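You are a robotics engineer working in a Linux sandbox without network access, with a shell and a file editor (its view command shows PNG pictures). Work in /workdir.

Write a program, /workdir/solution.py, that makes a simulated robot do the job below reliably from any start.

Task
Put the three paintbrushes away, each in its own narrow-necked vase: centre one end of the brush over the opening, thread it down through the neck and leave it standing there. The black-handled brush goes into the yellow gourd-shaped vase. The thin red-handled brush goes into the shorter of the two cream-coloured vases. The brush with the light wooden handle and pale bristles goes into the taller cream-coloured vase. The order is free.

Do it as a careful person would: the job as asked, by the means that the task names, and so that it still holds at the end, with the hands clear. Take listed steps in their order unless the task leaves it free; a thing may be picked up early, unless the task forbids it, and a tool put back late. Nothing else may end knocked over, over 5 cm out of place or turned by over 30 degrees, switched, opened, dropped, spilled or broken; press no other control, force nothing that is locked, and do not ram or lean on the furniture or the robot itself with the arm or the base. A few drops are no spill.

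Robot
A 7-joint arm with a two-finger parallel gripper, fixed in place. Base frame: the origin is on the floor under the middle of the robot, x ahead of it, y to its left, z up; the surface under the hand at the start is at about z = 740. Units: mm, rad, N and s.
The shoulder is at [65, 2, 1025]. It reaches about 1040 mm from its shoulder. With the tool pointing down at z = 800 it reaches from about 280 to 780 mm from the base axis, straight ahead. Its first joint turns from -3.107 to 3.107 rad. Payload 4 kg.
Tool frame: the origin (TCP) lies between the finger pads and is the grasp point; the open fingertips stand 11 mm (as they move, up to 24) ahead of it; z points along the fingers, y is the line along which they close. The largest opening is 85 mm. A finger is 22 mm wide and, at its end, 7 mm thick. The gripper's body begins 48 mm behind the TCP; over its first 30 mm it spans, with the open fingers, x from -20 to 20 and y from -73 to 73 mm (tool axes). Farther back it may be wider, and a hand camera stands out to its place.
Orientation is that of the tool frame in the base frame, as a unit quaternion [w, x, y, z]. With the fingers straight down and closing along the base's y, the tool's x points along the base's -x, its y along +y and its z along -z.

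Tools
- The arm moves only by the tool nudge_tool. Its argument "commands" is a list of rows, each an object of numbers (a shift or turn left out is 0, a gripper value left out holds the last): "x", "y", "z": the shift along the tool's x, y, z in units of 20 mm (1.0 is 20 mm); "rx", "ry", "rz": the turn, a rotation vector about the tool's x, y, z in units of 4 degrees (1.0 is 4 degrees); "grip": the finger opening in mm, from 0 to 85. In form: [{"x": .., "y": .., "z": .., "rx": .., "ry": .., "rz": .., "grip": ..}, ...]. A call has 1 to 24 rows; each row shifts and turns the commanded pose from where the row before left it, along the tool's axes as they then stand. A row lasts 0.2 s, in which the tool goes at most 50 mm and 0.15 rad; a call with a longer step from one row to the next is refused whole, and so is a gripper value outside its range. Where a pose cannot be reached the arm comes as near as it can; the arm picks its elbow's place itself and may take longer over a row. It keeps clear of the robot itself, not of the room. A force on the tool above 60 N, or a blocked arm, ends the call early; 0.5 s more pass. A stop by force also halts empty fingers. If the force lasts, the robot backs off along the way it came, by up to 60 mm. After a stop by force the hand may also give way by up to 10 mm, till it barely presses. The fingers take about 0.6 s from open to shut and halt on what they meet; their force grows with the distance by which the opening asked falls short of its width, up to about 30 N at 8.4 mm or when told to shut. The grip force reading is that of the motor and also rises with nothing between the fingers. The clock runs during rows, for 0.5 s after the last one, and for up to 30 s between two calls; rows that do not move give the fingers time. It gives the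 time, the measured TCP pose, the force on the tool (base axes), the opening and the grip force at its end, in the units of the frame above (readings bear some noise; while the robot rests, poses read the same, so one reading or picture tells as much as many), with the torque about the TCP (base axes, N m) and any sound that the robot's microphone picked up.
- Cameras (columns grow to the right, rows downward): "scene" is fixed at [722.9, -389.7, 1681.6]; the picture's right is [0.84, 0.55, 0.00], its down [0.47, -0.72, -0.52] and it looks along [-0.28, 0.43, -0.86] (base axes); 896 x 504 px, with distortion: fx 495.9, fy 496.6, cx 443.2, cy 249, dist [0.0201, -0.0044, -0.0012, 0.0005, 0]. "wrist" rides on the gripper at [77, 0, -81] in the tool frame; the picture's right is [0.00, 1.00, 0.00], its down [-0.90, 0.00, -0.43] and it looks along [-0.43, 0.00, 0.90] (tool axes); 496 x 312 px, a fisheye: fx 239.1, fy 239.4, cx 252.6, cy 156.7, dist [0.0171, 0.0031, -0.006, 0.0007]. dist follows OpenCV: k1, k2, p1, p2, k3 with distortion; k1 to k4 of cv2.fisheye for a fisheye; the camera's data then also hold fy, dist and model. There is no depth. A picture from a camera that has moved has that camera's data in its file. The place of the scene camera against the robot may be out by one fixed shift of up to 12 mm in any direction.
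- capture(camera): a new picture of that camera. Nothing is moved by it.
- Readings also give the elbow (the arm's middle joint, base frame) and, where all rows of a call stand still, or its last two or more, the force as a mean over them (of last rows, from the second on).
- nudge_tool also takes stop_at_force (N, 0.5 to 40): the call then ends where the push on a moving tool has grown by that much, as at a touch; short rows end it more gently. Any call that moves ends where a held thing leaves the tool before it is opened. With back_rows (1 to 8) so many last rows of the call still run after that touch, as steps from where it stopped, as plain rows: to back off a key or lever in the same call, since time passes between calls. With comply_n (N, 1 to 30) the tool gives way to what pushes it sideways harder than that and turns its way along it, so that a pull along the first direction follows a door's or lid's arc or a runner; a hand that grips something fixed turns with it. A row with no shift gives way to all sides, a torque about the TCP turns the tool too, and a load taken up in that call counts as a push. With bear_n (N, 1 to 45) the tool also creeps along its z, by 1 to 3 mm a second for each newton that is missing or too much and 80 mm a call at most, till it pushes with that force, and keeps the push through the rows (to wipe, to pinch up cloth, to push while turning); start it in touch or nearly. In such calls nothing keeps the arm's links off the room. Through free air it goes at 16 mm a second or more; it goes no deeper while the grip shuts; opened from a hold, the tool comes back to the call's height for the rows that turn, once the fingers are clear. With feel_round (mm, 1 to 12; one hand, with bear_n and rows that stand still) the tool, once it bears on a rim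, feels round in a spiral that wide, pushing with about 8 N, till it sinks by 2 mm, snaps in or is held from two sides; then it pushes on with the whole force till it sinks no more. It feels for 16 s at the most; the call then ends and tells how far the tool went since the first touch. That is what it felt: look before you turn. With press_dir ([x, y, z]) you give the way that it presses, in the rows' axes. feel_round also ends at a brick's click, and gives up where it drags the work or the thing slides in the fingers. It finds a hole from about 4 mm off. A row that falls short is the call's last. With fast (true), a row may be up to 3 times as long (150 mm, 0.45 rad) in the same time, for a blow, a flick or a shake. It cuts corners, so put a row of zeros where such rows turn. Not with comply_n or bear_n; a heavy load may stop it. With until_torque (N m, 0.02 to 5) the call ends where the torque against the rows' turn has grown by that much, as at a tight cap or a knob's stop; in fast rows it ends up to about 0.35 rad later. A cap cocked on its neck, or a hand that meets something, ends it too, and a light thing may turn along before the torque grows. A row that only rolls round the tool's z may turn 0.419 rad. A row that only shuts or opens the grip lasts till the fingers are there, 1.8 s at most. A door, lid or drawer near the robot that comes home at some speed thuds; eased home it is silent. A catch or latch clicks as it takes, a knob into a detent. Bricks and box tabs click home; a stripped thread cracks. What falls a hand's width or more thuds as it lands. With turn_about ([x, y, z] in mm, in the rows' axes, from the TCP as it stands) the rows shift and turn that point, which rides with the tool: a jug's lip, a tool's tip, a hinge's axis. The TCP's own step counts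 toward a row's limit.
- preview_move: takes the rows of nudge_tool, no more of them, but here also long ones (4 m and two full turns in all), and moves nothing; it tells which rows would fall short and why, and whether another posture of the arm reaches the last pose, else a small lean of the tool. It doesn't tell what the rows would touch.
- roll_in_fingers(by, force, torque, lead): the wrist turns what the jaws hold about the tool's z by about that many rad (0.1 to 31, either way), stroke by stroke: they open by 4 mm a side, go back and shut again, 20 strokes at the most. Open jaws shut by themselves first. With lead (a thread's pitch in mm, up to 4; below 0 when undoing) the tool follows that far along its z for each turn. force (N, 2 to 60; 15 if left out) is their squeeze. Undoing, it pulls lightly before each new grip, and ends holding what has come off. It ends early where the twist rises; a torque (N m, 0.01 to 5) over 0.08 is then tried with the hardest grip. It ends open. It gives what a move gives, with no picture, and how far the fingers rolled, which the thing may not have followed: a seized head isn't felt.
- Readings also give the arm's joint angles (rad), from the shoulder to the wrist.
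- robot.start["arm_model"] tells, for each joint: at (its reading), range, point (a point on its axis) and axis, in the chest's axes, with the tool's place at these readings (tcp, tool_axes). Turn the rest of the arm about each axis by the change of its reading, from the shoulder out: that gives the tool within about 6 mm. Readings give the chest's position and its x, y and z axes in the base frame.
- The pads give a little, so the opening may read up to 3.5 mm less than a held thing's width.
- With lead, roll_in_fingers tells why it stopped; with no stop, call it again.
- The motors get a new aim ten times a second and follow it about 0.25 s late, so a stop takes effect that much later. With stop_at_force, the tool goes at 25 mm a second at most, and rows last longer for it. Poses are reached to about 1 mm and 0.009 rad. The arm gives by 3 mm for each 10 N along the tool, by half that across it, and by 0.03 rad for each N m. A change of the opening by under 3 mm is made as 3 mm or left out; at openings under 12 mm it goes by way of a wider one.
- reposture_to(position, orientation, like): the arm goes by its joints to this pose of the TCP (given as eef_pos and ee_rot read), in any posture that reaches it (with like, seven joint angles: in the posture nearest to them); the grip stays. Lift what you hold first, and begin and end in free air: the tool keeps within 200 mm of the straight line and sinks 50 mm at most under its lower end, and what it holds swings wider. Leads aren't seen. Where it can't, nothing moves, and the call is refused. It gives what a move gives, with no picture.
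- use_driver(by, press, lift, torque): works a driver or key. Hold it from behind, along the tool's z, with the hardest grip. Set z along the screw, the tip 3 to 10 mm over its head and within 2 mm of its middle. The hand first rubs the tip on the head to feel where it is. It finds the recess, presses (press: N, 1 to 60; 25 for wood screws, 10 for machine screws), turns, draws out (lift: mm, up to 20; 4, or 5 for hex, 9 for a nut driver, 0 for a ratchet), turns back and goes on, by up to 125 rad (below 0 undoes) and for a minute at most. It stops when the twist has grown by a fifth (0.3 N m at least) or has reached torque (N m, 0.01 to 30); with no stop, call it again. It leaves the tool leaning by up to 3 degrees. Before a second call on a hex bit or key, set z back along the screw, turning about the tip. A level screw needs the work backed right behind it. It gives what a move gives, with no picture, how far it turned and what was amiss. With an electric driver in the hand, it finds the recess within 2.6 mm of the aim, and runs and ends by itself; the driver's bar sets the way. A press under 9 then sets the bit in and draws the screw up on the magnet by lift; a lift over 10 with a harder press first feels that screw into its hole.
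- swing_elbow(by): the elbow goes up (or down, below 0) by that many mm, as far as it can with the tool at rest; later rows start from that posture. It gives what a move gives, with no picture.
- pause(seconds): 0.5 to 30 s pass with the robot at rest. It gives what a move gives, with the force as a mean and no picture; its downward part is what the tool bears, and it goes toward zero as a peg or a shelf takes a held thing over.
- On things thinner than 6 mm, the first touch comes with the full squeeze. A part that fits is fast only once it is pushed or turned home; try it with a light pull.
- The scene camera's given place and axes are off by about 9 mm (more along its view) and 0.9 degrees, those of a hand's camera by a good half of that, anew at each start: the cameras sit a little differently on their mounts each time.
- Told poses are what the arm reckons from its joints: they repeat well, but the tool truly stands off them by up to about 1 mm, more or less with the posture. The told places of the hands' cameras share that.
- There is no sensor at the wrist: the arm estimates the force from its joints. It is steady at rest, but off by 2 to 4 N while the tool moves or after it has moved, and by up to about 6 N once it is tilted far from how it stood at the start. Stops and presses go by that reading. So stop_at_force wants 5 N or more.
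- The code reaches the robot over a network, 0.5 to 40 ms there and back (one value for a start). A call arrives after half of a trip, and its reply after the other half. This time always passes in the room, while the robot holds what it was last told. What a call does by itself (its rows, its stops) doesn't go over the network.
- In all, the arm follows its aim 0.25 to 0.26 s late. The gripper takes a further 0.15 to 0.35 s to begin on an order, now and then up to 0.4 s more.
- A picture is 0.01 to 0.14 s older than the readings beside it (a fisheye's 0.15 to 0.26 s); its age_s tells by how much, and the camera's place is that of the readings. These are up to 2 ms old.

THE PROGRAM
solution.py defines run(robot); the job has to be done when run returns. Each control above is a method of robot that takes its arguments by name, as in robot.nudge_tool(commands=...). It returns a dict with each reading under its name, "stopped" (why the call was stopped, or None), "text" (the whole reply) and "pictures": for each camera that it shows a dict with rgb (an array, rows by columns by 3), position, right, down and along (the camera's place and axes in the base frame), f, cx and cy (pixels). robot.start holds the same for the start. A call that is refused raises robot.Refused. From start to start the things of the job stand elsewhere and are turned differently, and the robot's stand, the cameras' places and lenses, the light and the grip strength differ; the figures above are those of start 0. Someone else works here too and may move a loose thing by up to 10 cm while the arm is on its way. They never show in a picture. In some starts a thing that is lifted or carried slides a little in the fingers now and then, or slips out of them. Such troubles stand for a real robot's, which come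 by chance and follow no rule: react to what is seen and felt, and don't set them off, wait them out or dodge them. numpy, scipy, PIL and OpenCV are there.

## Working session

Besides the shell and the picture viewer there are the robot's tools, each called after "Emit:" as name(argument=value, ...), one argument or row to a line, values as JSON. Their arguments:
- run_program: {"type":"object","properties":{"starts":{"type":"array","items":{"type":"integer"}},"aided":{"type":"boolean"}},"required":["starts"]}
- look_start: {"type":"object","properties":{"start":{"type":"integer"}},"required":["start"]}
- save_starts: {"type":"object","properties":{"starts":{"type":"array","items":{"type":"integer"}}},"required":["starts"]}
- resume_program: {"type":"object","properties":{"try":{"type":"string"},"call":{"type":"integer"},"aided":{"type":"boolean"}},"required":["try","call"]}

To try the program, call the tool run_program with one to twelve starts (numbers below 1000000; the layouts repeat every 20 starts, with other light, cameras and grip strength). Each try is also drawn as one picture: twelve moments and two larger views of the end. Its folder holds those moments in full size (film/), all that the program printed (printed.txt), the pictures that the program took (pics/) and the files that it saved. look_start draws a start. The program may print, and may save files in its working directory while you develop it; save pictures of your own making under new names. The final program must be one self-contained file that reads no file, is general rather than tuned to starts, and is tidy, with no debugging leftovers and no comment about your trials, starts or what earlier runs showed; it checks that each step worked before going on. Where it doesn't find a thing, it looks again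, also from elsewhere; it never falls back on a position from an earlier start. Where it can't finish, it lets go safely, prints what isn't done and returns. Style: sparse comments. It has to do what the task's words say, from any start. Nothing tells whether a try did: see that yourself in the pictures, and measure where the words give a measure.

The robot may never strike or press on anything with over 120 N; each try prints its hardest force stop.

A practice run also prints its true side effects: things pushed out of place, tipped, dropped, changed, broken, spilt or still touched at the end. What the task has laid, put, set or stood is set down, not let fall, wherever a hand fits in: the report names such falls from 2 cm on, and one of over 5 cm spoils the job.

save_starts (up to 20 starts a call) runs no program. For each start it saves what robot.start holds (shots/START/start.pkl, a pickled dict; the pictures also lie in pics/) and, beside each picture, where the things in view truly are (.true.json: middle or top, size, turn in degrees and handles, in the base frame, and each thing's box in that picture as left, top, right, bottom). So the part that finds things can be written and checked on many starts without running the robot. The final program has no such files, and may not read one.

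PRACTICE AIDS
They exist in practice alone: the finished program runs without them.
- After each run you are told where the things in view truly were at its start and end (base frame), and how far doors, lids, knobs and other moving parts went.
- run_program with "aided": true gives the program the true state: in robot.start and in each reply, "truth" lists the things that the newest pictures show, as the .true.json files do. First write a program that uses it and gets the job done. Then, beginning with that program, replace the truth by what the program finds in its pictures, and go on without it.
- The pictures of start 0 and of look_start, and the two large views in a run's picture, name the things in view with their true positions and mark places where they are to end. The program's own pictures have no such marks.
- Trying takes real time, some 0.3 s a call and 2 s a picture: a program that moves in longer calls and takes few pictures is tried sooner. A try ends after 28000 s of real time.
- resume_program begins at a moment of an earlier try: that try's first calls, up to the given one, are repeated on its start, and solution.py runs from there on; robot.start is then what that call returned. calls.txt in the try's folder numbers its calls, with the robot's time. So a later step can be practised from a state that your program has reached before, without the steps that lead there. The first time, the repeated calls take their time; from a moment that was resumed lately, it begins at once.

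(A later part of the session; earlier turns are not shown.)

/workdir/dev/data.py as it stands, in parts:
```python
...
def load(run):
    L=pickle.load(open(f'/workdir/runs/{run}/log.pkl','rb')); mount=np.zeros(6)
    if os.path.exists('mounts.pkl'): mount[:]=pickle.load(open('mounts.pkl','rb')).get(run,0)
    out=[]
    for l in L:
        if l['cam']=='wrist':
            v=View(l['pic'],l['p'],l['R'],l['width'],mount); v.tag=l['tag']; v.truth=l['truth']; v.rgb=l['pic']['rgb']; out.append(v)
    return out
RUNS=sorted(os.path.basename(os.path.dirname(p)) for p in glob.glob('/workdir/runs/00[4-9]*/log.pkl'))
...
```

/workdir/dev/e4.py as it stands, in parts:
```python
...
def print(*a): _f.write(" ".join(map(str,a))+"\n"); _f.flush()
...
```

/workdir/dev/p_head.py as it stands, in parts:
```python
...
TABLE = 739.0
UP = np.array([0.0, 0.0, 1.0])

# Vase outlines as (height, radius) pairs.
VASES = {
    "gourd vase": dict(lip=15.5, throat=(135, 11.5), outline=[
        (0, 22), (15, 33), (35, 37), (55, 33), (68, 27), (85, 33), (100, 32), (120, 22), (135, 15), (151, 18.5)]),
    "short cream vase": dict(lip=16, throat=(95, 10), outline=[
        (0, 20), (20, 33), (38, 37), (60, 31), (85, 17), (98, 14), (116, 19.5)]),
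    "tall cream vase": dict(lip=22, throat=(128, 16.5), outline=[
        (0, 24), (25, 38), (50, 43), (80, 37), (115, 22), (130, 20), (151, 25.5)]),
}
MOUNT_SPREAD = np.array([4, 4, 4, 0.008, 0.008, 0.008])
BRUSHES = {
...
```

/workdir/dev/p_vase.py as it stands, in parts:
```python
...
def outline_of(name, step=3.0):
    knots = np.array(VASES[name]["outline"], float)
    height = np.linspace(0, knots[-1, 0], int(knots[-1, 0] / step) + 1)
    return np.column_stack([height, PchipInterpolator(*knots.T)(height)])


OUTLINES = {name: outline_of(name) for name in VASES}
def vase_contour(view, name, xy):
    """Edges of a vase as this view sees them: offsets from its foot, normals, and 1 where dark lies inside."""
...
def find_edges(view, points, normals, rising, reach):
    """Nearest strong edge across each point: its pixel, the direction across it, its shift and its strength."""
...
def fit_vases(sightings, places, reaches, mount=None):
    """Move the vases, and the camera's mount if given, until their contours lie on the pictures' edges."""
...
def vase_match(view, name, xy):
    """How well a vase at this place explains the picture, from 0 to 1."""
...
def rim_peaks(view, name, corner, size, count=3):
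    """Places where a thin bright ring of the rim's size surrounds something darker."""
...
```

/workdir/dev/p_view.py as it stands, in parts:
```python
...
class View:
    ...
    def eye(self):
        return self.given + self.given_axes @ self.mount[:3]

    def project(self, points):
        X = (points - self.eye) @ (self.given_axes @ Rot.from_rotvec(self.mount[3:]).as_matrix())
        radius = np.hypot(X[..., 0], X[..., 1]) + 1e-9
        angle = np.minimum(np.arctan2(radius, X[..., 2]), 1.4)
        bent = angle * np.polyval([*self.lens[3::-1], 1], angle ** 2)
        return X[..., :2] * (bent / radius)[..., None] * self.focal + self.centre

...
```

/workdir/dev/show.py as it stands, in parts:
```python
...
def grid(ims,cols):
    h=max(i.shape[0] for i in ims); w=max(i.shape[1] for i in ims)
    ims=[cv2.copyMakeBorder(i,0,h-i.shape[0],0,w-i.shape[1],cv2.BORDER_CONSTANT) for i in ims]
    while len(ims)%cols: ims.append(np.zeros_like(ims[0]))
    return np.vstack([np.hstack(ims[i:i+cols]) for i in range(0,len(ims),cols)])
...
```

```bash
cd /workdir/dev; cat p_view.py p_vase.py; cat e4.py
```

```text
def sample(image, uv):
    uv = uv.astype(np.float32)
    flat = uv.reshape(-1, uv.shape[-2], 2)
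    return cv2.remap(image, flat, None, cv2.INTER_LINEAR).reshape(uv.shape[:-1] + image.shape[2:])


class View:
    """One picture of the wrist camera; mount corrects the camera's given place (mm) and axes (rad)."""

    def __init__(self, picture, p, R, width, mount):
        self.p, self.R, self.width, self.mount = p, R, width, mount
        self.given = np.array(picture["position"], float)
        self.given_axes = Rot.from_matrix(np.column_stack([picture[k] for k in ("right", "down", "along")])).as_matrix()
        self.focal, self.centre = np.array([picture["f"], picture["fy"]]), np.array([picture["cx"], picture["cy"]])
        self.lens = np.array(picture["dist"])
        self.lab = cv2.cvtColor(picture["rgb"].astype(np.float32) / 255, cv2.COLOR_RGB2Lab)
        self.lab[..., 1:] = cv2.GaussianBlur(self.lab[..., 1:], (0, 0), 0.8)
        self.free = self.unhidden(picture["rgb"].shape[:2])

    @property
    def eye(self):
        return self.given + self.given_axes @ self.mount[:3]

    def project(self, points):
        X = (points - self.eye) @ (self.given_axes @ Rot.from_rotvec(self.mount[3:]).as_matrix())
        radius = np.hypot(X[..., 0], X[..., 1]) + 1e-9
        angle = np.minimum(np.arctan2(radius, X[..., 2]), 1.4)
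        bent = angle * np.polyval([*self.lens[3::-1], 1], angle ** 2)
        return X[..., :2] * (bent / radius)[..., None] * self.focal + self.centre

    def unhidden(self, shape):
        """Mask of the pixels that the fingers and the lens hood leave free."""
        free = np.zeros(shape, np.uint8)
        cv2.circle(free, tuple(int(c) for c in self.centre), int(1.08 * self.focal[0]), 1, -1)
        free[:2], free[-2:], free[:, :2], free[:, -2:] = 0, 0, 0, 0
        half, back = self.width / 2, 13 * (self.width / 85) ** 2.5
        pad = [(x, half + y, z - back) for x in (-12, 12) for y, z in ((0, 25), (9, 25), (16, 12), (0, -16), (16, -16))]
        links = [(x, y, z) for x in (-20, 20) for y, z in ((half + 2, -14 - back), (half + 30, -14 - back), (76, -60), (12, -60))]
        for side in (1, -1):
            for corners in (pad, links):
                uv = self.project(self.p + (np.array(corners) * [1, side, 1]) @ self.R.T)
                cv2.fillConvexPoly(free, cv2.convexHull(np.round(uv).astype(np.int32)), 0)
        return free.astype(np.float32)

    def plan_view(self, corner, size, height, cell):
        """The picture laid out on a level plane (rows along x), and where that is valid."""
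        x, y = np.meshgrid(*(corner[i] + cell * np.arange(int(size[i] / cell) + 1) for i in (0, 1)), indexing="ij")
        uv = self.project(np.stack([x, y, np.full_like(x, TABLE + height, float)], -1))
        return sample(self.lab, uv), sample(self.free, uv) > 0.99


def ring(count):
    angle = np.arange(count) * 2 * np.pi / count
    return np.column_stack([np.cos(angle), np.sin(angle), np.zeros(count)])


def outline_of(name, step=3.0):
    knots = np.array(VASES[name]["outline"], float)
    height = np.linspace(0, knots[-1, 0], int(knots[-1, 0] / step) + 1)
    return np.column_stack([height, PchipInterpolator(*knots.T)(height)])


OUTLINES = {name: outline_of(name) for name in VASES}


def vase_contour(view, name, xy):
    """Edges of a vase as this view sees them: offsets from its foot, normals, and 1 where dark lies inside."""
    vase, outline = VASES[name], OUTLINES[name]
    top, eye = outline[-1, 0], view.eye - [*xy, TABLE]
    circle = ring(48)

    def shadow(points):
        return eye[:2] + (points[..., :2] - eye[:2]) * eye[2] / (eye[2] - points[..., 2:])

    points = outline[:, 1, None, None] * circle + outline[:, 0, None, None] * UP
    centres, radii = shadow(outline[:, :1] * UP), outline[:, 1] * eye[2] / (eye[2] - outline[:, 0])
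    outer = (np.linalg.norm(shadow(points)[:, :, None] - centres, axis=-1) > radii - 0.02).all(-1)
    outer[:2] = False
    normals = np.broadcast_to(circle, points.shape)[outer]
    lip = circle * vase["lip"] + top * UP
    throat = circle * vase["throat"][1] + vase["throat"][0] * UP
    open_to_view = np.linalg.norm(shadow(throat) - centres[-1], axis=1) < radii[-1] - 6
    offsets = np.vstack([points[outer], lip, throat[open_to_view]])
    return offsets, np.vstack([normals, circle, circle[open_to_view]]), np.arange(len(offsets)) >= outer.sum()


def find_edges(view, points, normals, rising, reach):
    """Nearest strong edge across each point: its pixel, the direction across it, its shift and its strength."""
    uv = view.project(points)
    along = view.project(points + np.cross(UP, normals)) - uv
    across = along[:, ::-1] * [1, -1] / np.linalg.norm(along, axis=1, keepdims=True)
    across *= np.sign(((view.project(points + normals) - uv) * across).sum(1))[:, None]
    t = np.arange(-reach - 1.5, reach + 1.6, 0.5)
    track = uv[:, None] + t[:, None] * across[:, None]
    lab = sample(view.lab, track)
    change = lab[:, 4:] - lab[:, :-4]
    strength = np.where(rising[:, None], np.maximum(change[..., 0], 0), np.linalg.norm(change, axis=2))
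    peak = (strength[:, 1:-1] >= strength[:, :-2]) & (strength[:, 1:-1] > strength[:, 2:])
    t, rows = t[3:-3], np.arange(len(uv))
    i = (peak * strength[:, 1:-1] * np.exp(-(t / reach) ** 2)).argmax(1)
    a, b, c = (strength[rows, i + k] for k in range(3))
    shift = t[i] + 0.25 * (a - c) / np.minimum(a - 2 * b + c, -1e-6) * peak[rows, i]
    strength = np.where(sample(view.free, track).min(1) > 0.99, b * peak[rows, i], np.nan)
    return uv + shift[:, None] * across, across, shift, strength


def fit_vases(sightings, places, reaches, mount=None):
    """Move the vases, and the camera's mount if given, until their contours lie on the pictures' edges."""
    names = list(places)
    x = np.concatenate([[*places[n], 0, 0] for n in names] + ([] if mount is None else [mount]))
    for reach in reaches:
        matches = []
        for view, name in sightings:
            k = 4 * names.index(name)
            offsets, normals, rising = vase_contour(view, name, x[k:k + 2])
            depth = 1 - offsets[:, 2:] / VASES[name]["outline"][-1][0]
            points = offsets + [*x[k:k + 2], TABLE] + depth * [*x[k + 2:k + 4], 0]
            uv, across, _, strength = find_edges(view, points, normals, rising, reach)
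            ok = strength > 2
            matches.append((view, k, offsets[ok], depth[ok], uv[ok], across[ok], strength[ok] / (strength[ok] + 8)))

        def errors(x):
            out = [np.array([x[k + 2:k + 4] for k in range(0, 4 * len(names), 4)]).ravel() * 0.5]
            if mount is not None:
                mount[:] = x[-6:]
                out.append(mount / MOUNT_SPREAD)
            for view, k, offsets, depth, uv, across, weight in matches:
                points = offsets + [*x[k:k + 2], TABLE] + depth * [*x[k + 2:k + 4], 0]
                out.append(weight * ((view.project(points) - uv) * across).sum(1))
            return np.concatenate(out)

        x = least_squares(errors, x, loss="cauchy", f_scale=0.15 * reach + 0.2, x_scale="jac", max_nfev=8).x
        errors(x)
    return {n: x[4 * i:4 * i + 2] for i, n in enumerate(names)}


def vase_match(view, name, xy):
    """How well a vase at this place explains the picture, from 0 to 1."""
    offsets, normals, rising = vase_contour(view, name, xy)
    _, _, shift, strength = find_edges(view, offsets + [*xy, TABLE], normals, rising, 2.5)
    seen = ~np.isnan(strength)
    if min(seen[rising].mean(), seen[~rising].mean()) < 0.35:
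        return None
    support = np.nan_to_num(strength / (strength + 4)) * np.exp(-(shift / 1.5) ** 2)
    height, radius = OUTLINES[name][len(OUTLINES[name]) * 3 // 5]
    facing = ring(16)[ring(16) @ (view.eye - [*xy, TABLE]) > -1]
    _, a, b = np.median(sample(view.lab, view.project(facing * (radius - 2) + [*xy, TABLE + height])), 0)
    view.dbg = (_, a, b)
    return np.sqrt(support[seen & rising].mean() * support[seen & ~rising].mean())


def rim_peaks(view, name, corner, size, count=3):
    """Places where a thin bright ring of the rim's size surrounds something darker."""
    vase, cell = VASES[name], 1.5
    top, radius = vase["outline"][-1]
    lab, ok = view.plan_view(corner - 30, size + 60, top, cell)
    grad = np.array(np.gradient(cv2.GaussianBlur(np.log(lab[..., 0] + 10), (0, 0), 0.8)))
    grad *= ok / (np.hypot(*grad) + 0.03)
    offset = np.mgrid[-20:21, -20:21] * cell
    r = np.hypot(*offset) + 1e-6
    inner, outer = (np.exp(-(r - at) ** 2 / 2) for at in (vase["lip"], radius + 0.5))
    kernel = (inner / inner.sum() - 0.7 * outer / outer.sum()) * offset / r
    response = sum(cv2.filter2D(g.astype(np.float32), -1, k) for g, k in zip(grad, kernel))[20:-20, 20:-20]
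    peaks = np.argwhere((response == cv2.dilate(response, np.ones((15, 15)))) & (response > 0.25))
    return [corner + cell * p for p in sorted(peaks, key=lambda p: -response[tuple(p)])[:count]]

import pickle
NAMES={"black engobe brush":"black brush","slip brush":"wooden brush","art brush":"red brush","gourd vase":"gourd vase","bone-dry bud vase":"short cream vase","oatmeal glazed vase":"tall cream vase"}
np.set_printoptions(precision=1,suppress=True,linewidth=200)
CAMERA=np.array([77,0,-81.])
_f=open("notes.txt","w")
def print(*a): _f.write(" ".join(map(str,a))+"\n"); _f.flush()
def dense(o):
    o=np.array(o,float); h=np.linspace(0,o[-1,0],16); return np.column_stack([h,np.interp(h,o[:,0],o[:,1])])
def look_pose(target, height, yaw, lean, off, side=0):
    R=tool_axes(yaw,lean)
    ray=R@[-np.sin(off),side,np.cos(off)]
    cam=target+ray*height/ray[2]
    return cam-R@CAMERA,R
def run(robot):
    a=Arm(robot); pl=a.plan; T={}; log=[]
    cur=[None,None]
    def upd(r):
        for t in r["truth"]:
            if t["name"] in NAMES:
                n=NAMES[t["name"]]
                if n in T and (np.abs(np.array(t["centre"])-T[n]["centre"]).max()>1) and n!=cur[0]: print("MOVED",n,T[n]["centre"],T[n]["yaw"],t["centre"],t["yaw"],a.reply["time_s"],a.p)
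                T[n]=t
                if n in VASES:
                    o=pl.obstacles[n][1] if n in pl.obstacles else dense(VASES[n]['outline'])
                    pl.obstacles[n]=(np.array(t["centre"][:2]),o)
                if n==cur[0] and a.width<20:
                    c=(np.array(t['centre'])-a.p)@a.R
                    if cur[1] is not None and np.abs(c-cur[1]).max()>1.6: print("SLID",n,cur[1],c,"t",a.reply["time_s"],"w",a.width,"tool z",a.R[:,2]*10,a.p)
                    cur[1]=c
    note=a.note
    def note2(r):
        ok=note(r); upd(r)
        if r["stopped"] and "as much as was asked" not in r["stopped"]: print("STOP",r["text"].replace("\n"," | ")[:600])
        return ok
    a.note=note2
    def snap(tag,cam="wrist"):
        a.rest(); r=robot.capture(camera=cam); upd(r)
        log.append(dict(tag=tag,cam=cam,pic=r["pictures"][cam],p=a.p,R=a.R,width=a.width,truth=dict(T),time=a.reply["time_s"]))
    def inhand(b,tag):
        t=T[b]
        print(f"  {tag} t={a.reply['time_s']} w={a.width} f={a.reply['finger_force']} F={a.reply['contact_force']} centre_tool={(np.array(t['centre'])-a.p)@a.R} yaw={t['yaw']} tilt={t['tilt']} z={t['foot_top_z']} stop={str(a.reply['stopped'])[:20]}")
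    upd(robot.start); snap("start","scene")
    for y,yaw in ((-80,2.2),(170,2.2),(420,2.6),(420,.3),(170,-.3),(-80,-.9)):
        paths=[[look_pose(np.array([500,y,TABLE]),410,yaw+d,-.1,.25)] for d in (0,.2,-.2)]
        print("survey",a.enter(paths),a.q,a.reply["time_s"]); snap("survey")
    for b,B in BRUSHES.items():
        cur[:]=None,None
        c=np.array(T[b]['centre']); yaw=np.radians(T[b]['yaw'])
        paths=[[look_pose(np.array([*c[:2],TABLE]),h,yaw+d,-.2,.3)] for d in np.arange(12)*np.pi/6 for h in (260,)]
        paths=[p for p in paths if pl.hand_gap(*p[0])>10] or [[look_pose(np.array([*c[:2],TABLE]),330,yaw+d,-.2,.3)] for d in range(6)]
        print(b,"look",a.enter(paths)); snap("brush "+b)
        c=np.array(T[b]['centre']); yaw=np.radians(T[b]['yaw'])
        for lean in np.radians([22,17]):
            R=tool_axes(yaw,lean); g=c+heading(yaw)*(B['grip']-B['length']/2); g[2]=TABLE
            p=g-R@[5,0,21]; p[2]=TABLE+11*np.sin(lean)+24*np.cos(lean)
            path=[(p+UP*h,R) for h in (130,80,40,0)]
            ok=min(pl.hand_gap(*x) for x in path)>8 and a.enter([path]) is not None
            if ok: break
        if not ok: print("skip"); continue
        snap("hover "+b)
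        a.grip(36); a.line(p+UP*45,R); snap("low "+b)
        if np.abs(np.array(T[b]['centre'])-c).max()>3: print("moved, skip"); a.line(p+UP*150,R); a.grip(85); continue
        a.line(p+UP*4,R,step=12)
        a.line(p-UP*6,step=.8,stop_at_force=6); print(" touch",a.p-p,a.reply["contact_force"])
        a.line(a.p+UP*1.5); print(" back",a.p-p,a.reply["contact_force"])
        cur[0]=b; p0,R0=a.p,a.R
        a.grip(0); inhand(b,"shut")
        a.line(a.p+UP*20,step=8); a.line(p+UP*150,R); inhand(b,"lift"); snap("lifted "+b)
        if a.width<5: a.grip(85); snap("lost "+b); snap("lost "+b,"scene"); inhand(b,"lost"); continue
        d=np.array([-np.cos(lean),0,np.sin(lean)]); gp=(g+UP*6-p0)@R0
        pl.load=np.array([[*(gp+d*s),9] for s in np.linspace(B['grip']-B['length'],B['grip'],14)])
        V=B['vase']; H=VASES[V]['outline'][-1][0]
        def ins(az):
            v=np.array([*T[V]['centre'][:2],TABLE+H]); R=tool_axes(az,lean-np.pi/2)
            return [look_pose(v,260,az,-.55,.3,.33*np.sign(np.sin(az-np.arctan2(v[1],v[0]))+1e-6))]+[(v+UP*h-R@gp,R) for h in (B['grip']+35,B['grip']*.66,B['grip']*.33,B['grip']+8-H if b=="red brush" else 19)]
        azs=[az for az in np.radians(np.arange(0,360,15)) if pl.hand_gap(*ins(az)[0])>10 and min(pl.hand_gap(*x,V) for x in ins(az))>15]
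        i=a.enter([ins(az) for az in azs]); print(" az",i,len(azs),a.q); inhand(b,"look"); snap("vase "+b)
        if i is None or a.width<5: pl.load=np.zeros((0,4)); a.grip(85); snap("lost "+b); snap("lost "+b,"scene"); inhand(b,"lost"); continue
        p,R=ins(azs[i])[1]
        a.line(p-heading(azs[i])*-22,R); snap("belly "+b)
        p,R=ins(azs[i])[1]
        a.line(p,R); inhand(b,"over"); snap("over "+b); snap("over "+b,"scene")
        path=ins(azs[i]); p,R=path[1]
        a.line(p-UP*25,R); snap("near "+b)
        if a.line(p-UP*65,R,step=5,stop_at_force=8): 
            inhand(b,"in"); snap("in "+b)
            a.line(path[-1][0],R,step=5,stop_at_force=8)
        inhand(b,"down"); print(" err",a.p-path[-1][0],a.q); snap("down "+b)
        cur[1]=None
        a.grip(max(21,a.width+8)); inhand(b,"open"); a.grip(60)
        pl.load=np.zeros((0,4))
        a.line(a.p-R[:,2]*50+UP*20,step=10); inhand(b,"back")
        a.line(a.p+UP*130); a.grip(85); snap("after "+b)
        top=B['length']+10
        pl.obstacles[V]=(pl.obstacles[V][0],np.vstack([pl.obstacles[V][1],[[h,20+(h-H)*.25] for h in np.arange(H+10,top+5,10)]]))
        print(" end",T[b]["centre"],T[V]["centre"])
    snap("end","scene")
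    pickle.dump(log,open("log.pkl","wb"))
```

```bash
cd /workdir/dev; cat truthlib.py data.py show.py t3.py t4.py; ls /workdir/runs; ls /workdir/shots/0; cat /workdir/shots/0/*.true.json | head -80
```

```text
import json,pickle,time
NAMES={"black engobe brush":"black brush","slip brush":"wooden brush","art brush":"red brush","gourd vase":"gourd vase","bone-dry bud vase":"short cream vase","oatmeal glazed vase":"tall cream vase"}
def truth_of(s):
    t={x['name']:x for c in ('wrist','scene') for x in json.load(open(f'/workdir/shots/{s%20}/pics/000_{c}.true.json'))['things']}
    return {NAMES[k]:v for k,v in t.items() if k in NAMES}
import glob,os
from show import grid,label
np.set_printoptions(precision=2,suppress=True,linewidth=200)
def load(run):
    L=pickle.load(open(f'/workdir/runs/{run}/log.pkl','rb')); mount=np.zeros(6)
    if os.path.exists('mounts.pkl'): mount[:]=pickle.load(open('mounts.pkl','rb')).get(run,0)
    out=[]
    for l in L:
        if l['cam']=='wrist':
            v=View(l['pic'],l['p'],l['R'],l['width'],mount); v.tag=l['tag']; v.truth=l['truth']; v.rgb=l['pic']['rgb']; out.append(v)
    return out
RUNS=sorted(os.path.basename(os.path.dirname(p)) for p in glob.glob('/workdir/runs/00[4-9]*/log.pkl'))
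def bgr(lab): return (np.clip(cv2.cvtColor(lab,cv2.COLOR_Lab2BGR),0,1)*255).astype(np.uint8)
import pickle,cv2,numpy as np,sys
def grid(ims,cols):
    h=max(i.shape[0] for i in ims); w=max(i.shape[1] for i in ims)
    ims=[cv2.copyMakeBorder(i,0,h-i.shape[0],0,w-i.shape[1],cv2.BORDER_CONSTANT) for i in ims]
    while len(ims)%cols: ims.append(np.zeros_like(ims[0]))
    return np.vstack([np.hstack(ims[i:i+cols]) for i in range(0,len(ims),cols)])
def label(im,t):
    im=np.ascontiguousarray(im); cv2.putText(im,t,(3,14),0,.45,(0,255,0),1); return im
exec(''.join(open(f).read() for f in ('p_head.py','p_view.py','p_vase.py','truthlib.py','data.py')))
mounts={}
for run in RUNS:
    V=load(run); mount=V[0].mount; mount[:]=0; S=[v for v in V if v.tag=='survey']; t0=time.time()
    T={n:np.array(S[0].truth[n]['centre'][:2]) for n in VASES}
    obs=[]
    for v in S:
        for n in VASES:
            if vase_match(v,n,T[n]) is None: continue
            pk=rim_peaks(v,n,T[n]-20,np.array([40,40]),1)
            if pk: obs.append((v,n,v.project(np.array([*pk[0],TABLE+OUTLINES[n][-1,0]]))))
    def err(m):
        mount[:]=m
        return np.concatenate([m/MOUNT_SPREAD*.5]+[v.project(np.array([*T[n],TABLE+OUTLINES[n][-1,0]]))-uv for v,n,uv in obs])
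    r=least_squares(err,np.zeros(6),loss='soft_l1',x_scale=MOUNT_SPREAD); mount[:]=r.x; m0=mount.copy()
    P=fit_vases([(v,n) for v,n,_ in obs],T,(4,3,2),mount)
    mounts[run]=mount.copy()
    print(run,len(obs),np.median(np.abs(r.fun[6:])).round(2),m0*[1,1,1,57,57,57],mount*[1,1,1,57,57,57],np.concatenate([P[n]-T[n] for n in VASES]),round(time.time()-t0,1))
pickle.dump(mounts,open('mounts.pkl','wb'))
exec(''.join(open(f).read() for f in ('p_head.py','p_view.py','p_vase.py','truthlib.py','data.py')))
ims=[]
for n in VASES:
  row=[]
  for run in RUNS[1:8]:
    for v in load(run):
      if v.tag.split()[0] not in('survey','vase','brush','hover') or len(row)>60: continue
      c=np.array(v.truth[n]['centre'][:2])
      if vase_match(v,n,c) is None: continue
      o,nm,ri=vase_contour(v,n,c); uv=v.project(o+[*c,TABLE]); m=(uv.min(0)+uv.max(0))/2; sz=(uv.max(0)-uv.min(0)).max()+10
      k=260/sz; M=np.array([[k,0,130-k*m[0]],[0,k,130-k*m[1]]])
      im=cv2.warpAffine(v.rgb[...,::-1].copy(),M,(260,260),flags=cv2.INTER_CUBIC)
      for p in uv: cv2.circle(im,tuple(np.round(M@[*p,1]).astype(int)),1,(255,0,0),-1)
      row.append((sz,im))
  row.sort(key=lambda x:-x[0]); ims+=[r[1] for r in row[::max(1,len(row)//10)][:6]]
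cv2.imwrite('../m0.png',grid(ims,6))
002_start0
003_start18
004_start2
005_start0
005_start1
005_start10
005_start11
005_start12
005_start3
005_start4
005_start5
005_start6
005_start7
005_start8
005_start9
pics
start.pklcat: '/workdir/shots/0/*.true.json': No such file or directory
```

```bash
cd /workdir/dev; cat ../shots/0/pics/000_scene.true.json | python -c "
import json,sys
d=json.load(sys.stdin)
for t in d['things']: print(t)"; python t4.py
```

```text
{'name': 'black engobe brush', 'centre': [479.0, 369.0, 746.0], 'size': [190.0, 12.0, 12.0], 'yaw': 70.0, 'tilt': 2, 'foot_top_z': [737.0, 755.0], 'box': [501, 156, 561, 192]}
{'name': 'gourd vase', 'centre': [633.0, 104.0, 815.0], 'size': [75.0, 73.0, 151.0], 'yaw': -32.0, 'tilt': 0, 'foot_top_z': [739.0, 890.0], 'box': [519, 244, 561, 301]}
{'name': 'slatted pine stand', 'centre': [2077.0, -815.0, 617.0], 'size': [360.0, 435.0, 593.0], 'yaw': -90.0, 'tilt': 0, 'foot_top_z': [320.0, 913.0]}
{'name': 'art brush', 'centre': [693.0, -97.0, 744.0], 'size': [225.0, 9.0, 10.0], 'yaw': 43.0, 'tilt': 0, 'foot_top_z': [739.0, 749.0], 'box': [454, 372, 570, 394]}
{'name': 'bone-dry bud vase', 'centre': [528.0, -152.0, 797.0], 'size': [74.0, 72.0, 116.0], 'yaw': 154.0, 'tilt': 0, 'foot_top_z': [739.0, 855.0], 'box': [404, 328, 444, 373]}
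{'name': 'slip brush', 'centre': [566.0, 394.0, 746.0], 'size': [200.0, 18.0, 12.0], 'yaw': 85.0, 'tilt': 2, 'foot_top_z': [737.0, 755.0], 'box': [545, 158, 593, 209]}
{'name': 'oatmeal glazed vase', 'centre': [663.0, 259.0, 815.0], 'size': [86.0, 84.0, 151.0], 'yaw': 86.0, 'tilt': 0, 'foot_top_z': [739.0, 890.0], 'box': [565, 194, 611, 255]}
```

View /workdir/start0/pics/000_scene.png

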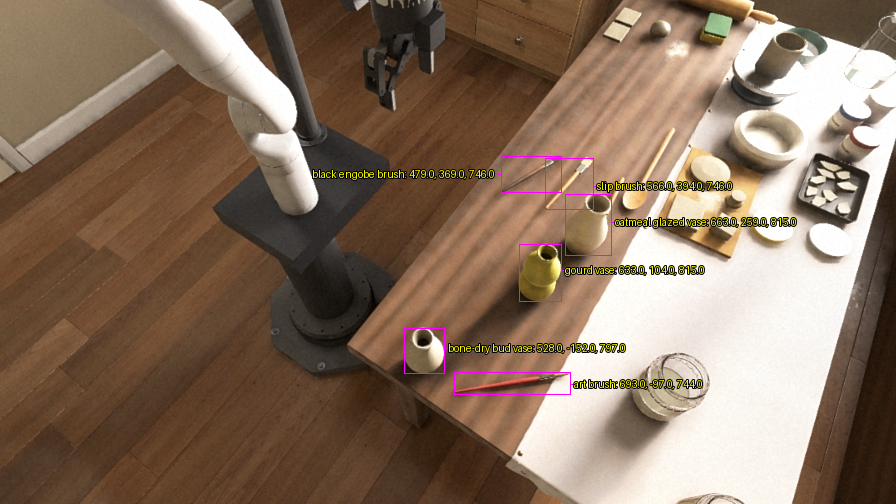

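View /workdir/m0.png

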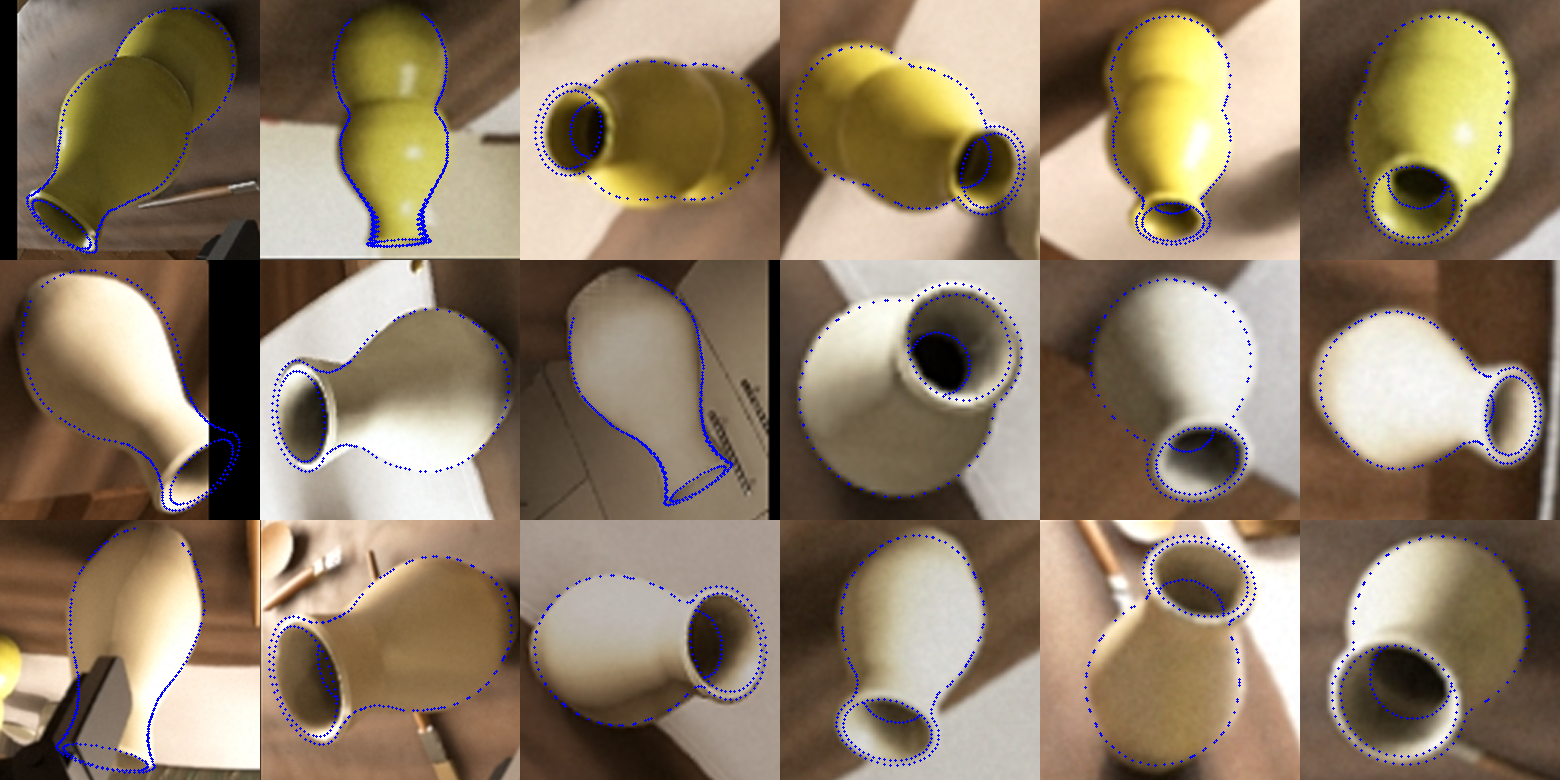

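```bash
cd /workdir/dev; cat > t5.py <<'EOF'
exec(''.join(open(f).read() for f in ('p_head.py','p_view.py','p_vase.py','truthlib.py','data.py')))
import scipy.sparse as sp, scipy.sparse.linalg as spl
D={run:[v for v in load(run) if v.tag.split()[0] in('survey','vase','brush','hover')] for run in RUNS}
names=list(VASES)
for n in names:
    o=OUTLINES[n]; top=o[-1,0]
    hs=np.array({0:[0,15,35,55,68,82,98,118,135,top],1:[0,20,38,60,80,98,top],2:[0,25,50,80,110,130,top]}[names.index(n)],float)
    VASES[n]['outline']=np.column_stack([hs,np.interp(hs,*o.T)]); VASES[n]['throat']=np.array(VASES[n]['throat'],float)
off={}; k=0
for n in names: off[n]=k; k+=len(VASES[n]['outline'])+4
NV=k
XY={run:{n:np.array(D[run][0].truth[n]['centre'][:2],float) for n in names} for run in RUNS}
for it,reach in enumerate((3,3,2.5,2.5,2,2)):
    for n in names: OUTLINES[n]=outline_of(n)
    A=[];B=[]
    N=NV+12*len(RUNS)
    for ri,run in enumerate(RUNS):
        mount=D[run][0].mount; b0=NV+12*ri
        for v in D[run]:
            for ni,n in enumerate(names):
                c=XY[run][n]
                if np.abs(np.array(v.truth[n]['centre'][:2])-c).max()>4 or vase_match(v,n,c) is None: continue
                o,nm,rs=vase_contour(v,n,c); P=o+[*c,TABLE]
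                uv,ac,sh,st=find_edges(v,P,nm,rs,reach); ok=st>2
                o,nm,rs,P,ac,sh,st=[x[ok] for x in (o,nm,rs,P,ac,sh,st)]
                u0=v.project(P); d=lambda dP:((v.project(P+dP*.1)-u0)*ac).sum(1)*10
                J=np.zeros((len(P),N)); K=np.array(VASES[n]['outline']); top=K[-1,0]; nk=len(K); dr=d(nm); dh=d(UP)
                for j in range(nk): J[:,off[n]+j]=dr*np.interp(o[:,2],K[:,0],np.eye(nk)[j])*~rs
                attop=o[:,2]>top-.01
                J[:,off[n]+nk]=dh*attop; J[:,off[n]+nk+1]=dr*(rs&attop); J[:,off[n]+nk+2]=dh*(rs&~attop); J[:,off[n]+nk+3]=dr*(rs&~attop)
                for j in range(6):
                    e=MOUNT_SPREAD[j]*.01; mount[j]+=e; J[:,b0+j]=((v.project(P)-u0)*ac).sum(1)/e; mount[j]-=e
                for j in range(2): J[:,b0+6+2*ni+j]=d(np.eye(3)[j])
                w=st/(st+8)/np.sqrt(1+(sh/.8)**2)*.3
                A.append(sp.csr_matrix(J*w[:,None])); B.append(sh*w)
        J=np.zeros((12,N)); J[:,b0:b0+12]=np.diag(np.r_[1/MOUNT_SPREAD,[2]*6]); A.append(sp.csr_matrix(J))
        B.append(np.r_[-mount/MOUNT_SPREAD,np.concatenate([2*(np.array(D[run][0].truth[n]['centre'][:2])-XY[run][n]) for n in names])])
    A.append(sp.eye(NV,N)*.7); B.append(np.zeros(NV))
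    A=sp.vstack(A); B=np.concatenate(B); x=np.linalg.solve((A.T@A).toarray(),A.T@B)
    for n in names:
        K=VASES[n]['outline']; nk=len(K); y=x[off[n]:off[n]+nk+4]; K[:,1]+=y[:nk]; K[-1,0]+=y[nk]; VASES[n]['lip']+=y[nk+1]; VASES[n]['throat']+=y[nk+2:]
    for ri,run in enumerate(RUNS):
        b0=NV+12*ri; D[run][0].mount+=x[b0:b0+6]
        for ni,n in enumerate(names): XY[run][n]+=x[b0+6+2*ni:b0+8+2*ni]
    print(it,np.sqrt((B**2).mean()),len(B))
for n in names: print(n,round(VASES[n]['lip'],1),VASES[n]['throat'],[tuple(r) for r in VASES[n]['outline'].round(1).tolist()])
for run in RUNS: print(run,D[run][0].mount*[1,1,1,57,57,57],np.concatenate([XY[run][n]-D[run][0].truth[n]['centre'][:2] for n in names]))
pickle.dump({r:D[r][0].mount for r in RUNS},open('mounts.pkl','wb'))
EOF
time python t5.py
```

```text
0 0.1280984050508785 39419
1 0.11870002163236443 39270
2 0.11278239715548154 38189
3 0.11070466568131102 37746
4 0.10799067308809172 36403
5 0.10745867930802808 36303
gourd vase 15.7 [135.82  11.2 ] [(0.0, 21.4), (15.0, 34.3), (35.0, 37.7), (55.0, 32.6), (68.0, 27.8), (82.0, 34.6), (98.0, 35.6), (118.0, 26.1), (135.0, 16.3), (152.6, 17.2)]
short cream vase 15.9 [93.33 10.64] [(0.0, 23.9), (20.0, 31.9), (38.0, 37.5), (60.0, 31.1), (80.0, 19.9), (98.0, 16.8), (117.5, 19.6)]
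tall cream vase 21.7 [129.89  17.15] [(0.0, 30.0), (25.0, 35.6), (50.0, 42.9), (80.0, 39.7), (110.0, 26.6), (130.0, 23.1), (152.7, 25.0)]
004_start2 [ 2.33  2.69  6.28  0.08  0.13 -0.33] [-0.23  0.38  0.01  0.16 -0.17  0.43]
005_start0 [-0.05 -6.77 -2.06  0.34 -0.1  -0.32] [ 0.07 -0.53  0.34 -0.18  0.05 -0.33]
005_start1 [ 6.14  0.35  1.33 -0.02  0.58  0.38] [-0.01  0.16  0.11  0.18 -0.11  0.12]
005_start10 [ 2.67  2.84  7.72 -0.13  0.14  0.36] [0.34 0.45 0.37 0.25 0.18 0.46]
005_start11 [ 0.54  0.48  3.15 -0.34 -0.27  0.18] [-0.57 -0.13 -0.66  0.07 -0.08 -0.19]
005_start12 [ 0.26 -0.12  3.59  0.06 -0.35 -0.01] [-0.05  0.09  0.    0.28  0.08  0.29]
005_start3 [ 1.48  1.61 -4.78  0.16 -0.05 -0.1 ] [ 0.19 -0.    0.12  0.1   0.36  0.22]
005_start4 [ 2.79  1.45  7.68  0.01 -0.23  0.02] [ 0.19  0.2  -0.    0.19 -0.02  0.22]
005_start5 [-4.83 -2.26 -3.34 -0.06 -0.24  0.46] [0.08 0.22 0.03 0.06 0.4  0.19]
005_start6 [-3.53  3.13 -3.64 -0.02  0.16 -0.2 ] [-0.22  0.05 -0.19  0.29 -0.16  0.3 ]
005_start7 [-0.02  5.65 10.44  0.18  0.64  0.47] [0.51 0.37 0.4  0.45 0.34 0.19]
005_start8 [ 1.11 -0.37  3.2  -0.11 -0.3   0.13] [ 0.28 -0.11  0.01  0.23  0.27  0.2 ]
005_start9 [-3.67  3.16  5.69 -0.47 -0.04  0.25] [-0.32 -0.04 -0.13  0.03 -0.15  0.06]
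real	0m31.022s
user	0m26.022s
sys	0m0.838s
```

```bash
cd /workdir/dev; python - <<'EOF'
import re
s=open('p_head.py').read()
a=s.index('VASES = {'); b=s.index('MOUNT_SPREAD')
s=s[:a]+'''VASES = {
    "gourd vase": dict(yellow=True, lip=15.5, throat=(136, 11.2), outline=[
        (0, 21.5), (15, 34.3), (35, 37.7), (55, 32.6), (68, 27.8), (82, 34.6), (98, 35.6), (118, 26), (135, 16.3), (152, 17.4)]),
    "short cream vase": dict(yellow=False, lip=16, throat=(93, 10.6), outline=[
        (0, 24), (20, 32), (38, 37.5), (60, 31), (80, 20), (98, 16.8), (117, 19.6)]),
    "tall cream vase": dict(yellow=False, lip=21.7, throat=(130, 17), outline=[
        (0, 28), (25, 35.6), (50, 43), (80, 39.7), (110, 26.6), (130, 23), (152, 25)]),
}
'''+s[b:]
s=s.replace("[4, 4, 4, 0.008","[4, 4, 5, 0.008")
open('p_head.py','w').write(s)
EOF
cat > t6.py <<'EOF'
exec(''.join(open(f).read() for f in ('p_head.py','p_view.py','p_vase.py','truthlib.py','data.py')))
R={n:[] for n in VASES}
for run in RUNS:
    for v in load(run):
        if v.tag.split()[0] not in('survey','vase','brush','hover'): continue
        for n in VASES:
            c=np.array(v.truth[n]['centre'][:2]); m=vase_match(v,n,c)
            if m is not None:
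                L,a,b=v.dbg; R[n].append((m,L,a/(L+16),b/(L+16),np.degrees(np.arctan2(b,a)),*[vase_match(v,k,c) or 0 for k in VASES]))
for n in VASES:
    print(n,len(R[n])); print(np.percentile(R[n],[0,2,10,50,90,98,100],axis=0))
EOF
python t6.py
```

```text
gourd vase 83
[[  0.3   27.1   -0.13   0.22  83.68   0.3    0.1    0.07]
 [  0.34  30.33  -0.13   0.35  84.17   0.34   0.1    0.09]
 [  0.49  34.51  -0.11   0.38  85.77   0.49   0.12   0.14]
 [  0.58  47.9   -0.02   0.55  92.33   0.58   0.23   0.19]
 [  0.65  89.14   0.04   0.62 103.53   0.65   0.33   0.25]
 [  0.68  94.01   0.06   0.64 105.2    0.68   0.36   0.26]
 [  0.68  96.76   0.06   0.65 107.8    0.68   0.38   0.35]]
short cream vase 73
[[  0.18  28.61  -0.12   0.02  75.03   0.     0.18   0.  ]
 [  0.24  33.47  -0.02   0.02  75.38   0.     0.24   0.  ]
 [  0.41  42.04  -0.01   0.04  80.13   0.     0.41   0.  ]
 [  0.57  79.81   0.     0.14  89.14   0.19   0.57   0.14]
 [  0.67  98.46   0.04   0.29  99.69   0.3    0.67   0.23]
 [  0.72  99.47   0.09   0.38 110.27   0.36   0.72   0.3 ]
 [  0.76  99.51   0.1    0.55 137.23   0.39   0.76   0.31]]
tall cream vase 86
[[  0.32  35.47  -0.04   0.01  73.57   0.     0.     0.32]
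 [  0.34  38.59  -0.03   0.01  74.44   0.09   0.07   0.34]
 [  0.43  41.89  -0.01   0.05  77.2    0.2    0.1    0.43]
 [  0.53  55.39   0.03   0.29  83.81   0.26   0.19   0.53]
 [  0.61  95.21   0.08   0.37  97.16   0.31   0.26   0.61]
 [  0.66  99.36   0.11   0.4  104.53   0.37   0.31   0.66]
 [  0.67  99.91   0.11   0.42 114.69   0.43   0.38   0.67]]
```

```bash
cd /workdir/dev; python - <<'EOF'
s=open('p_vase.py').read()
a=s.index('    height, radius = OUTLINES[name][len'); b=s.index('    return np.sqrt(support')
s=s[:a]+s[b:]
s+='''

def spot_vase(views, name, corner, size):
    """The place on which most views agree, and the views that show it: (place, [(view, rim's place in it)])."""
    spots = [(view, xy, vase_match(view, name, xy) or 0) for view in views for xy in rim_peaks(view, name, corner, size)]
    spots = [spot for spot in spots if spot[2] > 0.25]
    groups = [[spot for spot in spots if np.linalg.norm(spot[1] - xy) < 22] for _, xy, _ in spots]
    best = max(groups, key=lambda group: sum(match ** 3 for _, _, match in group), default=[])
    return [(view, xy) for view, xy, _ in best]


def calibrate(spots, mount):
    """Find the camera's true mount from the vases' rims as seen from several sides; gives the vases' places."""
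    names = list(spots)
    rims = [(view, i, view.project(np.array([*xy, TABLE + OUTLINES[n][-1, 0]])))
            for i, n in enumerate(names) for view, xy in spots[n]]

    def errors(x):
        mount[:] = x[:6]
        places = [np.array([*x[6 + 2 * i:8 + 2 * i], TABLE + OUTLINES[n][-1, 0]]) for i, n in enumerate(names)]
        return np.concatenate([mount / MOUNT_SPREAD] + [view.project(places[i]) - uv for view, i, uv in rims])

    guess = np.concatenate([mount] + [np.median([xy for _, xy in spots[n]], 0) for n in names])
    x = least_squares(errors, guess, loss="soft_l1", x_scale="jac").x
    errors(x)
    places = {n: x[6 + 2 * i:8 + 2 * i] for i, n in enumerate(names)}
    return fit_vases([(view, n) for n in names for view, _ in spots[n]], places, (4, 3, 2), mount)
'''
open('p_vase.py','w').write(s)
s=open('p_head.py').read()
s=s.replace("yellow=True, ","").replace("yellow=False, ","")
s=s.replace("UP = np.array([0.0, 0.0, 1.0])\n","UP = np.array([0.0, 0.0, 1.0])\nCORNER, SIZE = np.array([200.0, -360.0]), np.array([640.0, 1080.0])\n")
open('p_head.py','w').write(s)
EOF
cat > t7.py <<'EOF'
exec(''.join(open(f).read() for f in ('p_head.py','p_view.py','p_vase.py','truthlib.py','data.py')))
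for run in RUNS:
    V=load(run); mount=V[0].mount; m0=mount.copy(); mount[:]=0; S=[v for v in V if v.tag=='survey']; t0=time.time()
    T={n:np.array(S[0].truth[n]['centre'][:2]) for n in VASES}
    spots={n:spot_vase(S,n,CORNER,SIZE) for n in VASES}
    spots={n:s for n,s in spots.items() if s}
    P=calibrate(spots,mount)
    print(run,[len(s) for s in spots.values()],(mount-m0)*[1,1,1,57,57,57],np.concatenate([P[n]-T[n] for n in P]),[np.array([vase_match(v,n,P[n]) or 0 for v,_ in spots[n]]).max().round(2) for n in P],round(time.time()-t0,1))
EOF
python t7.py
```

```text
004_start2 [9, 3, 6] [-0.33 -0.65  1.19 -0.06  0.06  0.03] [ -49.45 -106.87   -0.4     1.26   -0.08    1.02] [np.float64(0.43), np.float64(0.64), np.float64(0.67)] 3.1
005_start0 [5, 3, 5] [ 0.43 -2.59 -0.55 -0.4  -0.04  0.09] [ 0.54 -1.36  0.82 -0.88  1.19 -1.19] [np.float64(0.67), np.float64(0.67), np.float64(0.67)] 3.9
005_start1 [3, 4, 4] [ 0.13 -0.45  0.99 -0.05  0.    0.01] [-1.08  0.5   0.31  0.88 -1.06  1.01] [np.float64(0.65), np.float64(0.7), np.float64(0.65)] 2.3
005_start10 [5, 3, 3] [ 0.2  -0.46  1.28  0.03  0.08 -0.12] [0.9  1.42 1.37 2.14 0.69 1.64] [np.float64(0.68), np.float64(0.63), np.float64(0.64)] 2.3
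005_start11 [3, 4, 5] [-0.04 -0.95  1.39 -0.13 -0.11  0.07] [-3.21 -0.71 -1.76  0.44 -0.88 -0.46] [np.float64(0.6), np.float64(0.7), np.float64(0.64)] 3.0
005_start12 [5, 4, 5] [ 0.07 -0.64  0.49 -0.06 -0.01 -0.04] [ 0.13  0.49 -0.12  0.9   0.2   0.74] [np.float64(0.65), np.float64(0.67), np.float64(0.65)] 2.9
005_start3 [5, 3, 5] [ 0.33 -1.15 -0.12 -0.12 -0.04 -0.04] [0.48 0.47 1.02 0.82 1.32 0.86] [np.float64(0.68), np.float64(0.76), np.float64(0.63)] 3.0
005_start4 [5, 2, 4] [ 0.4  -0.47  0.88 -0.03 -0.04 -0.04] [ 0.27  0.57 -0.35  1.13 -0.44  1.07] [np.float64(0.69), np.float64(0.64), np.float64(0.66)] 2.6
005_start5 [4, 2, 5] [-0.24 -1.4   0.   -0.2  -0.    0.03] [ 0.36  0.22  0.1  -0.49  1.09  0.82] [np.float64(0.63), np.float64(0.57), np.float64(0.68)] 2.0
005_start6 [5, 2, 5] [-0.23  1.03  1.04  0.15  0.03 -0.15] [ -0.48   0.45 157.08 367.6   -0.55   1.37] [np.float64(0.68), np.float64(0.51), np.float64(0.63)] 2.2
005_start7 [4, 3, 5] [-0.52 -0.54  0.73  0.01  0.12 -0.01] [1.07 1.16 1.4  1.41 1.28 1.5 ] [np.float64(0.67), np.float64(0.7), np.float64(0.63)] 2.1
005_start8 [5, 3, 3] [-0.3  -0.02  1.18  0.03  0.03  0.04] [ 0.12  0.03 -0.11  0.78  0.73  0.9 ] [np.float64(0.69), np.float64(0.72), np.float64(0.66)] 2.0
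005_start9 [4, 3, 5] [-0.52 -1.75  1.09 -0.28  0.08  0.06] [-1.45 -0.55 -0.5   0.42 -0.38  0.16] [np.float64(0.66), np.float64(0.68), np.float64(0.68)] 2.9
```

```bash
cd /workdir/dev; cat > t8.py <<'EOF'
exec(''.join(open(f).read() for f in ('p_head.py','p_view.py','p_vase.py','truthlib.py','data.py')))
ims=[]
for run,n in (('004_start2','gourd vase'),('005_start6','short cream vase')):
    V=load(run); mount=V[0].mount; m0=mount.copy(); mount[:]=0; S=[v for v in V if v.tag=='survey']
    print({k:S[0].truth[k]['centre'] for k in VASES})
    for v in S:
        im=v.rgb[...,::-1].copy()
        for xy in rim_peaks(v,n,CORNER,SIZE):
            m=vase_match(v,n,xy) or 0; print(run,xy,round(m,2))
            u=v.project(np.array([*xy,TABLE+OUTLINES[n][-1,0]])).astype(int); cv2.circle(im,tuple(u),20,(255,0,0),1); cv2.putText(im,f'{m:.2f}',tuple(u+[20,0]),0,.5,(255,0,0),2)
        ims.append(im)
cv2.imwrite('../m0.png',grid(ims,3))
EOF
python t8.py
```

```text
{'gourd vase': [566.0, 181.0, 815.0], 'short cream vase': [642.0, -209.0, 797.0], 'tall cream vase': [518.0, 66.0, 815.0]}
004_start2 [ 621.5 -187.5] 0.32
004_start2 [513.5  63. ] 0.33
004_start2 [ 401.  -295.5] 0.27
004_start2 [563. 186.] 0.41
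004_start2 [506.  72.] 0.29
004_start2 [521.  69.] 0.3
004_start2 [563. 186.] 0.41
004_start2 [507.5  73.5] 0.32
004_start2 [ 402.5 -103.5] 0.32
004_start2 [567.5 183. ] 0.44
004_start2 [525.5  69. ] 0.29
004_start2 [656.  448.5] 0.23
004_start2 [570.5 186. ] 0.47
004_start2 [515.  72.] 0.34
004_start2 [528.5  66. ] 0.35
004_start2 [516.5  75. ] 0.4
004_start2 [522.5  61.5] 0.37
004_start2 [405.5 -78. ] 0.24
{'gourd vase': [613.0, 163.0, 815.0], 'short cream vase': [474.0, -178.0, 797.0], 'tall cream vase': [650.0, 270.0, 815.0]}
005_start6 [ 474.5 -169.5] 0.47
005_start6 [630.5 189. ] 0.47
005_start6 [ 530. -309.] 0.25
005_start6 [630.5 165. ] 0.36
005_start6 [665.  277.5] 0.26
005_start6 [749.  457.5] 0.32
005_start6 [663.5 258. ] 0.26
005_start6 [632.  136.5] 0.42
005_start6 [623.  595.5] 0.21
005_start6 [621.5 133.5] 0.29
005_start6 [656.  253.5] 0.26
005_start6 [650.  151.5] 0.3
005_start6 [621.5 160.5] 0.28
005_start6 [ 476. -171.] 0.37
005_start6 [ 509. -162.] 0.29
005_start6 [ 474.5 -177. ] 0.39
005_start6 [621.5 192. ] 0.5
005_start6 [776. 369.] 0.34
```

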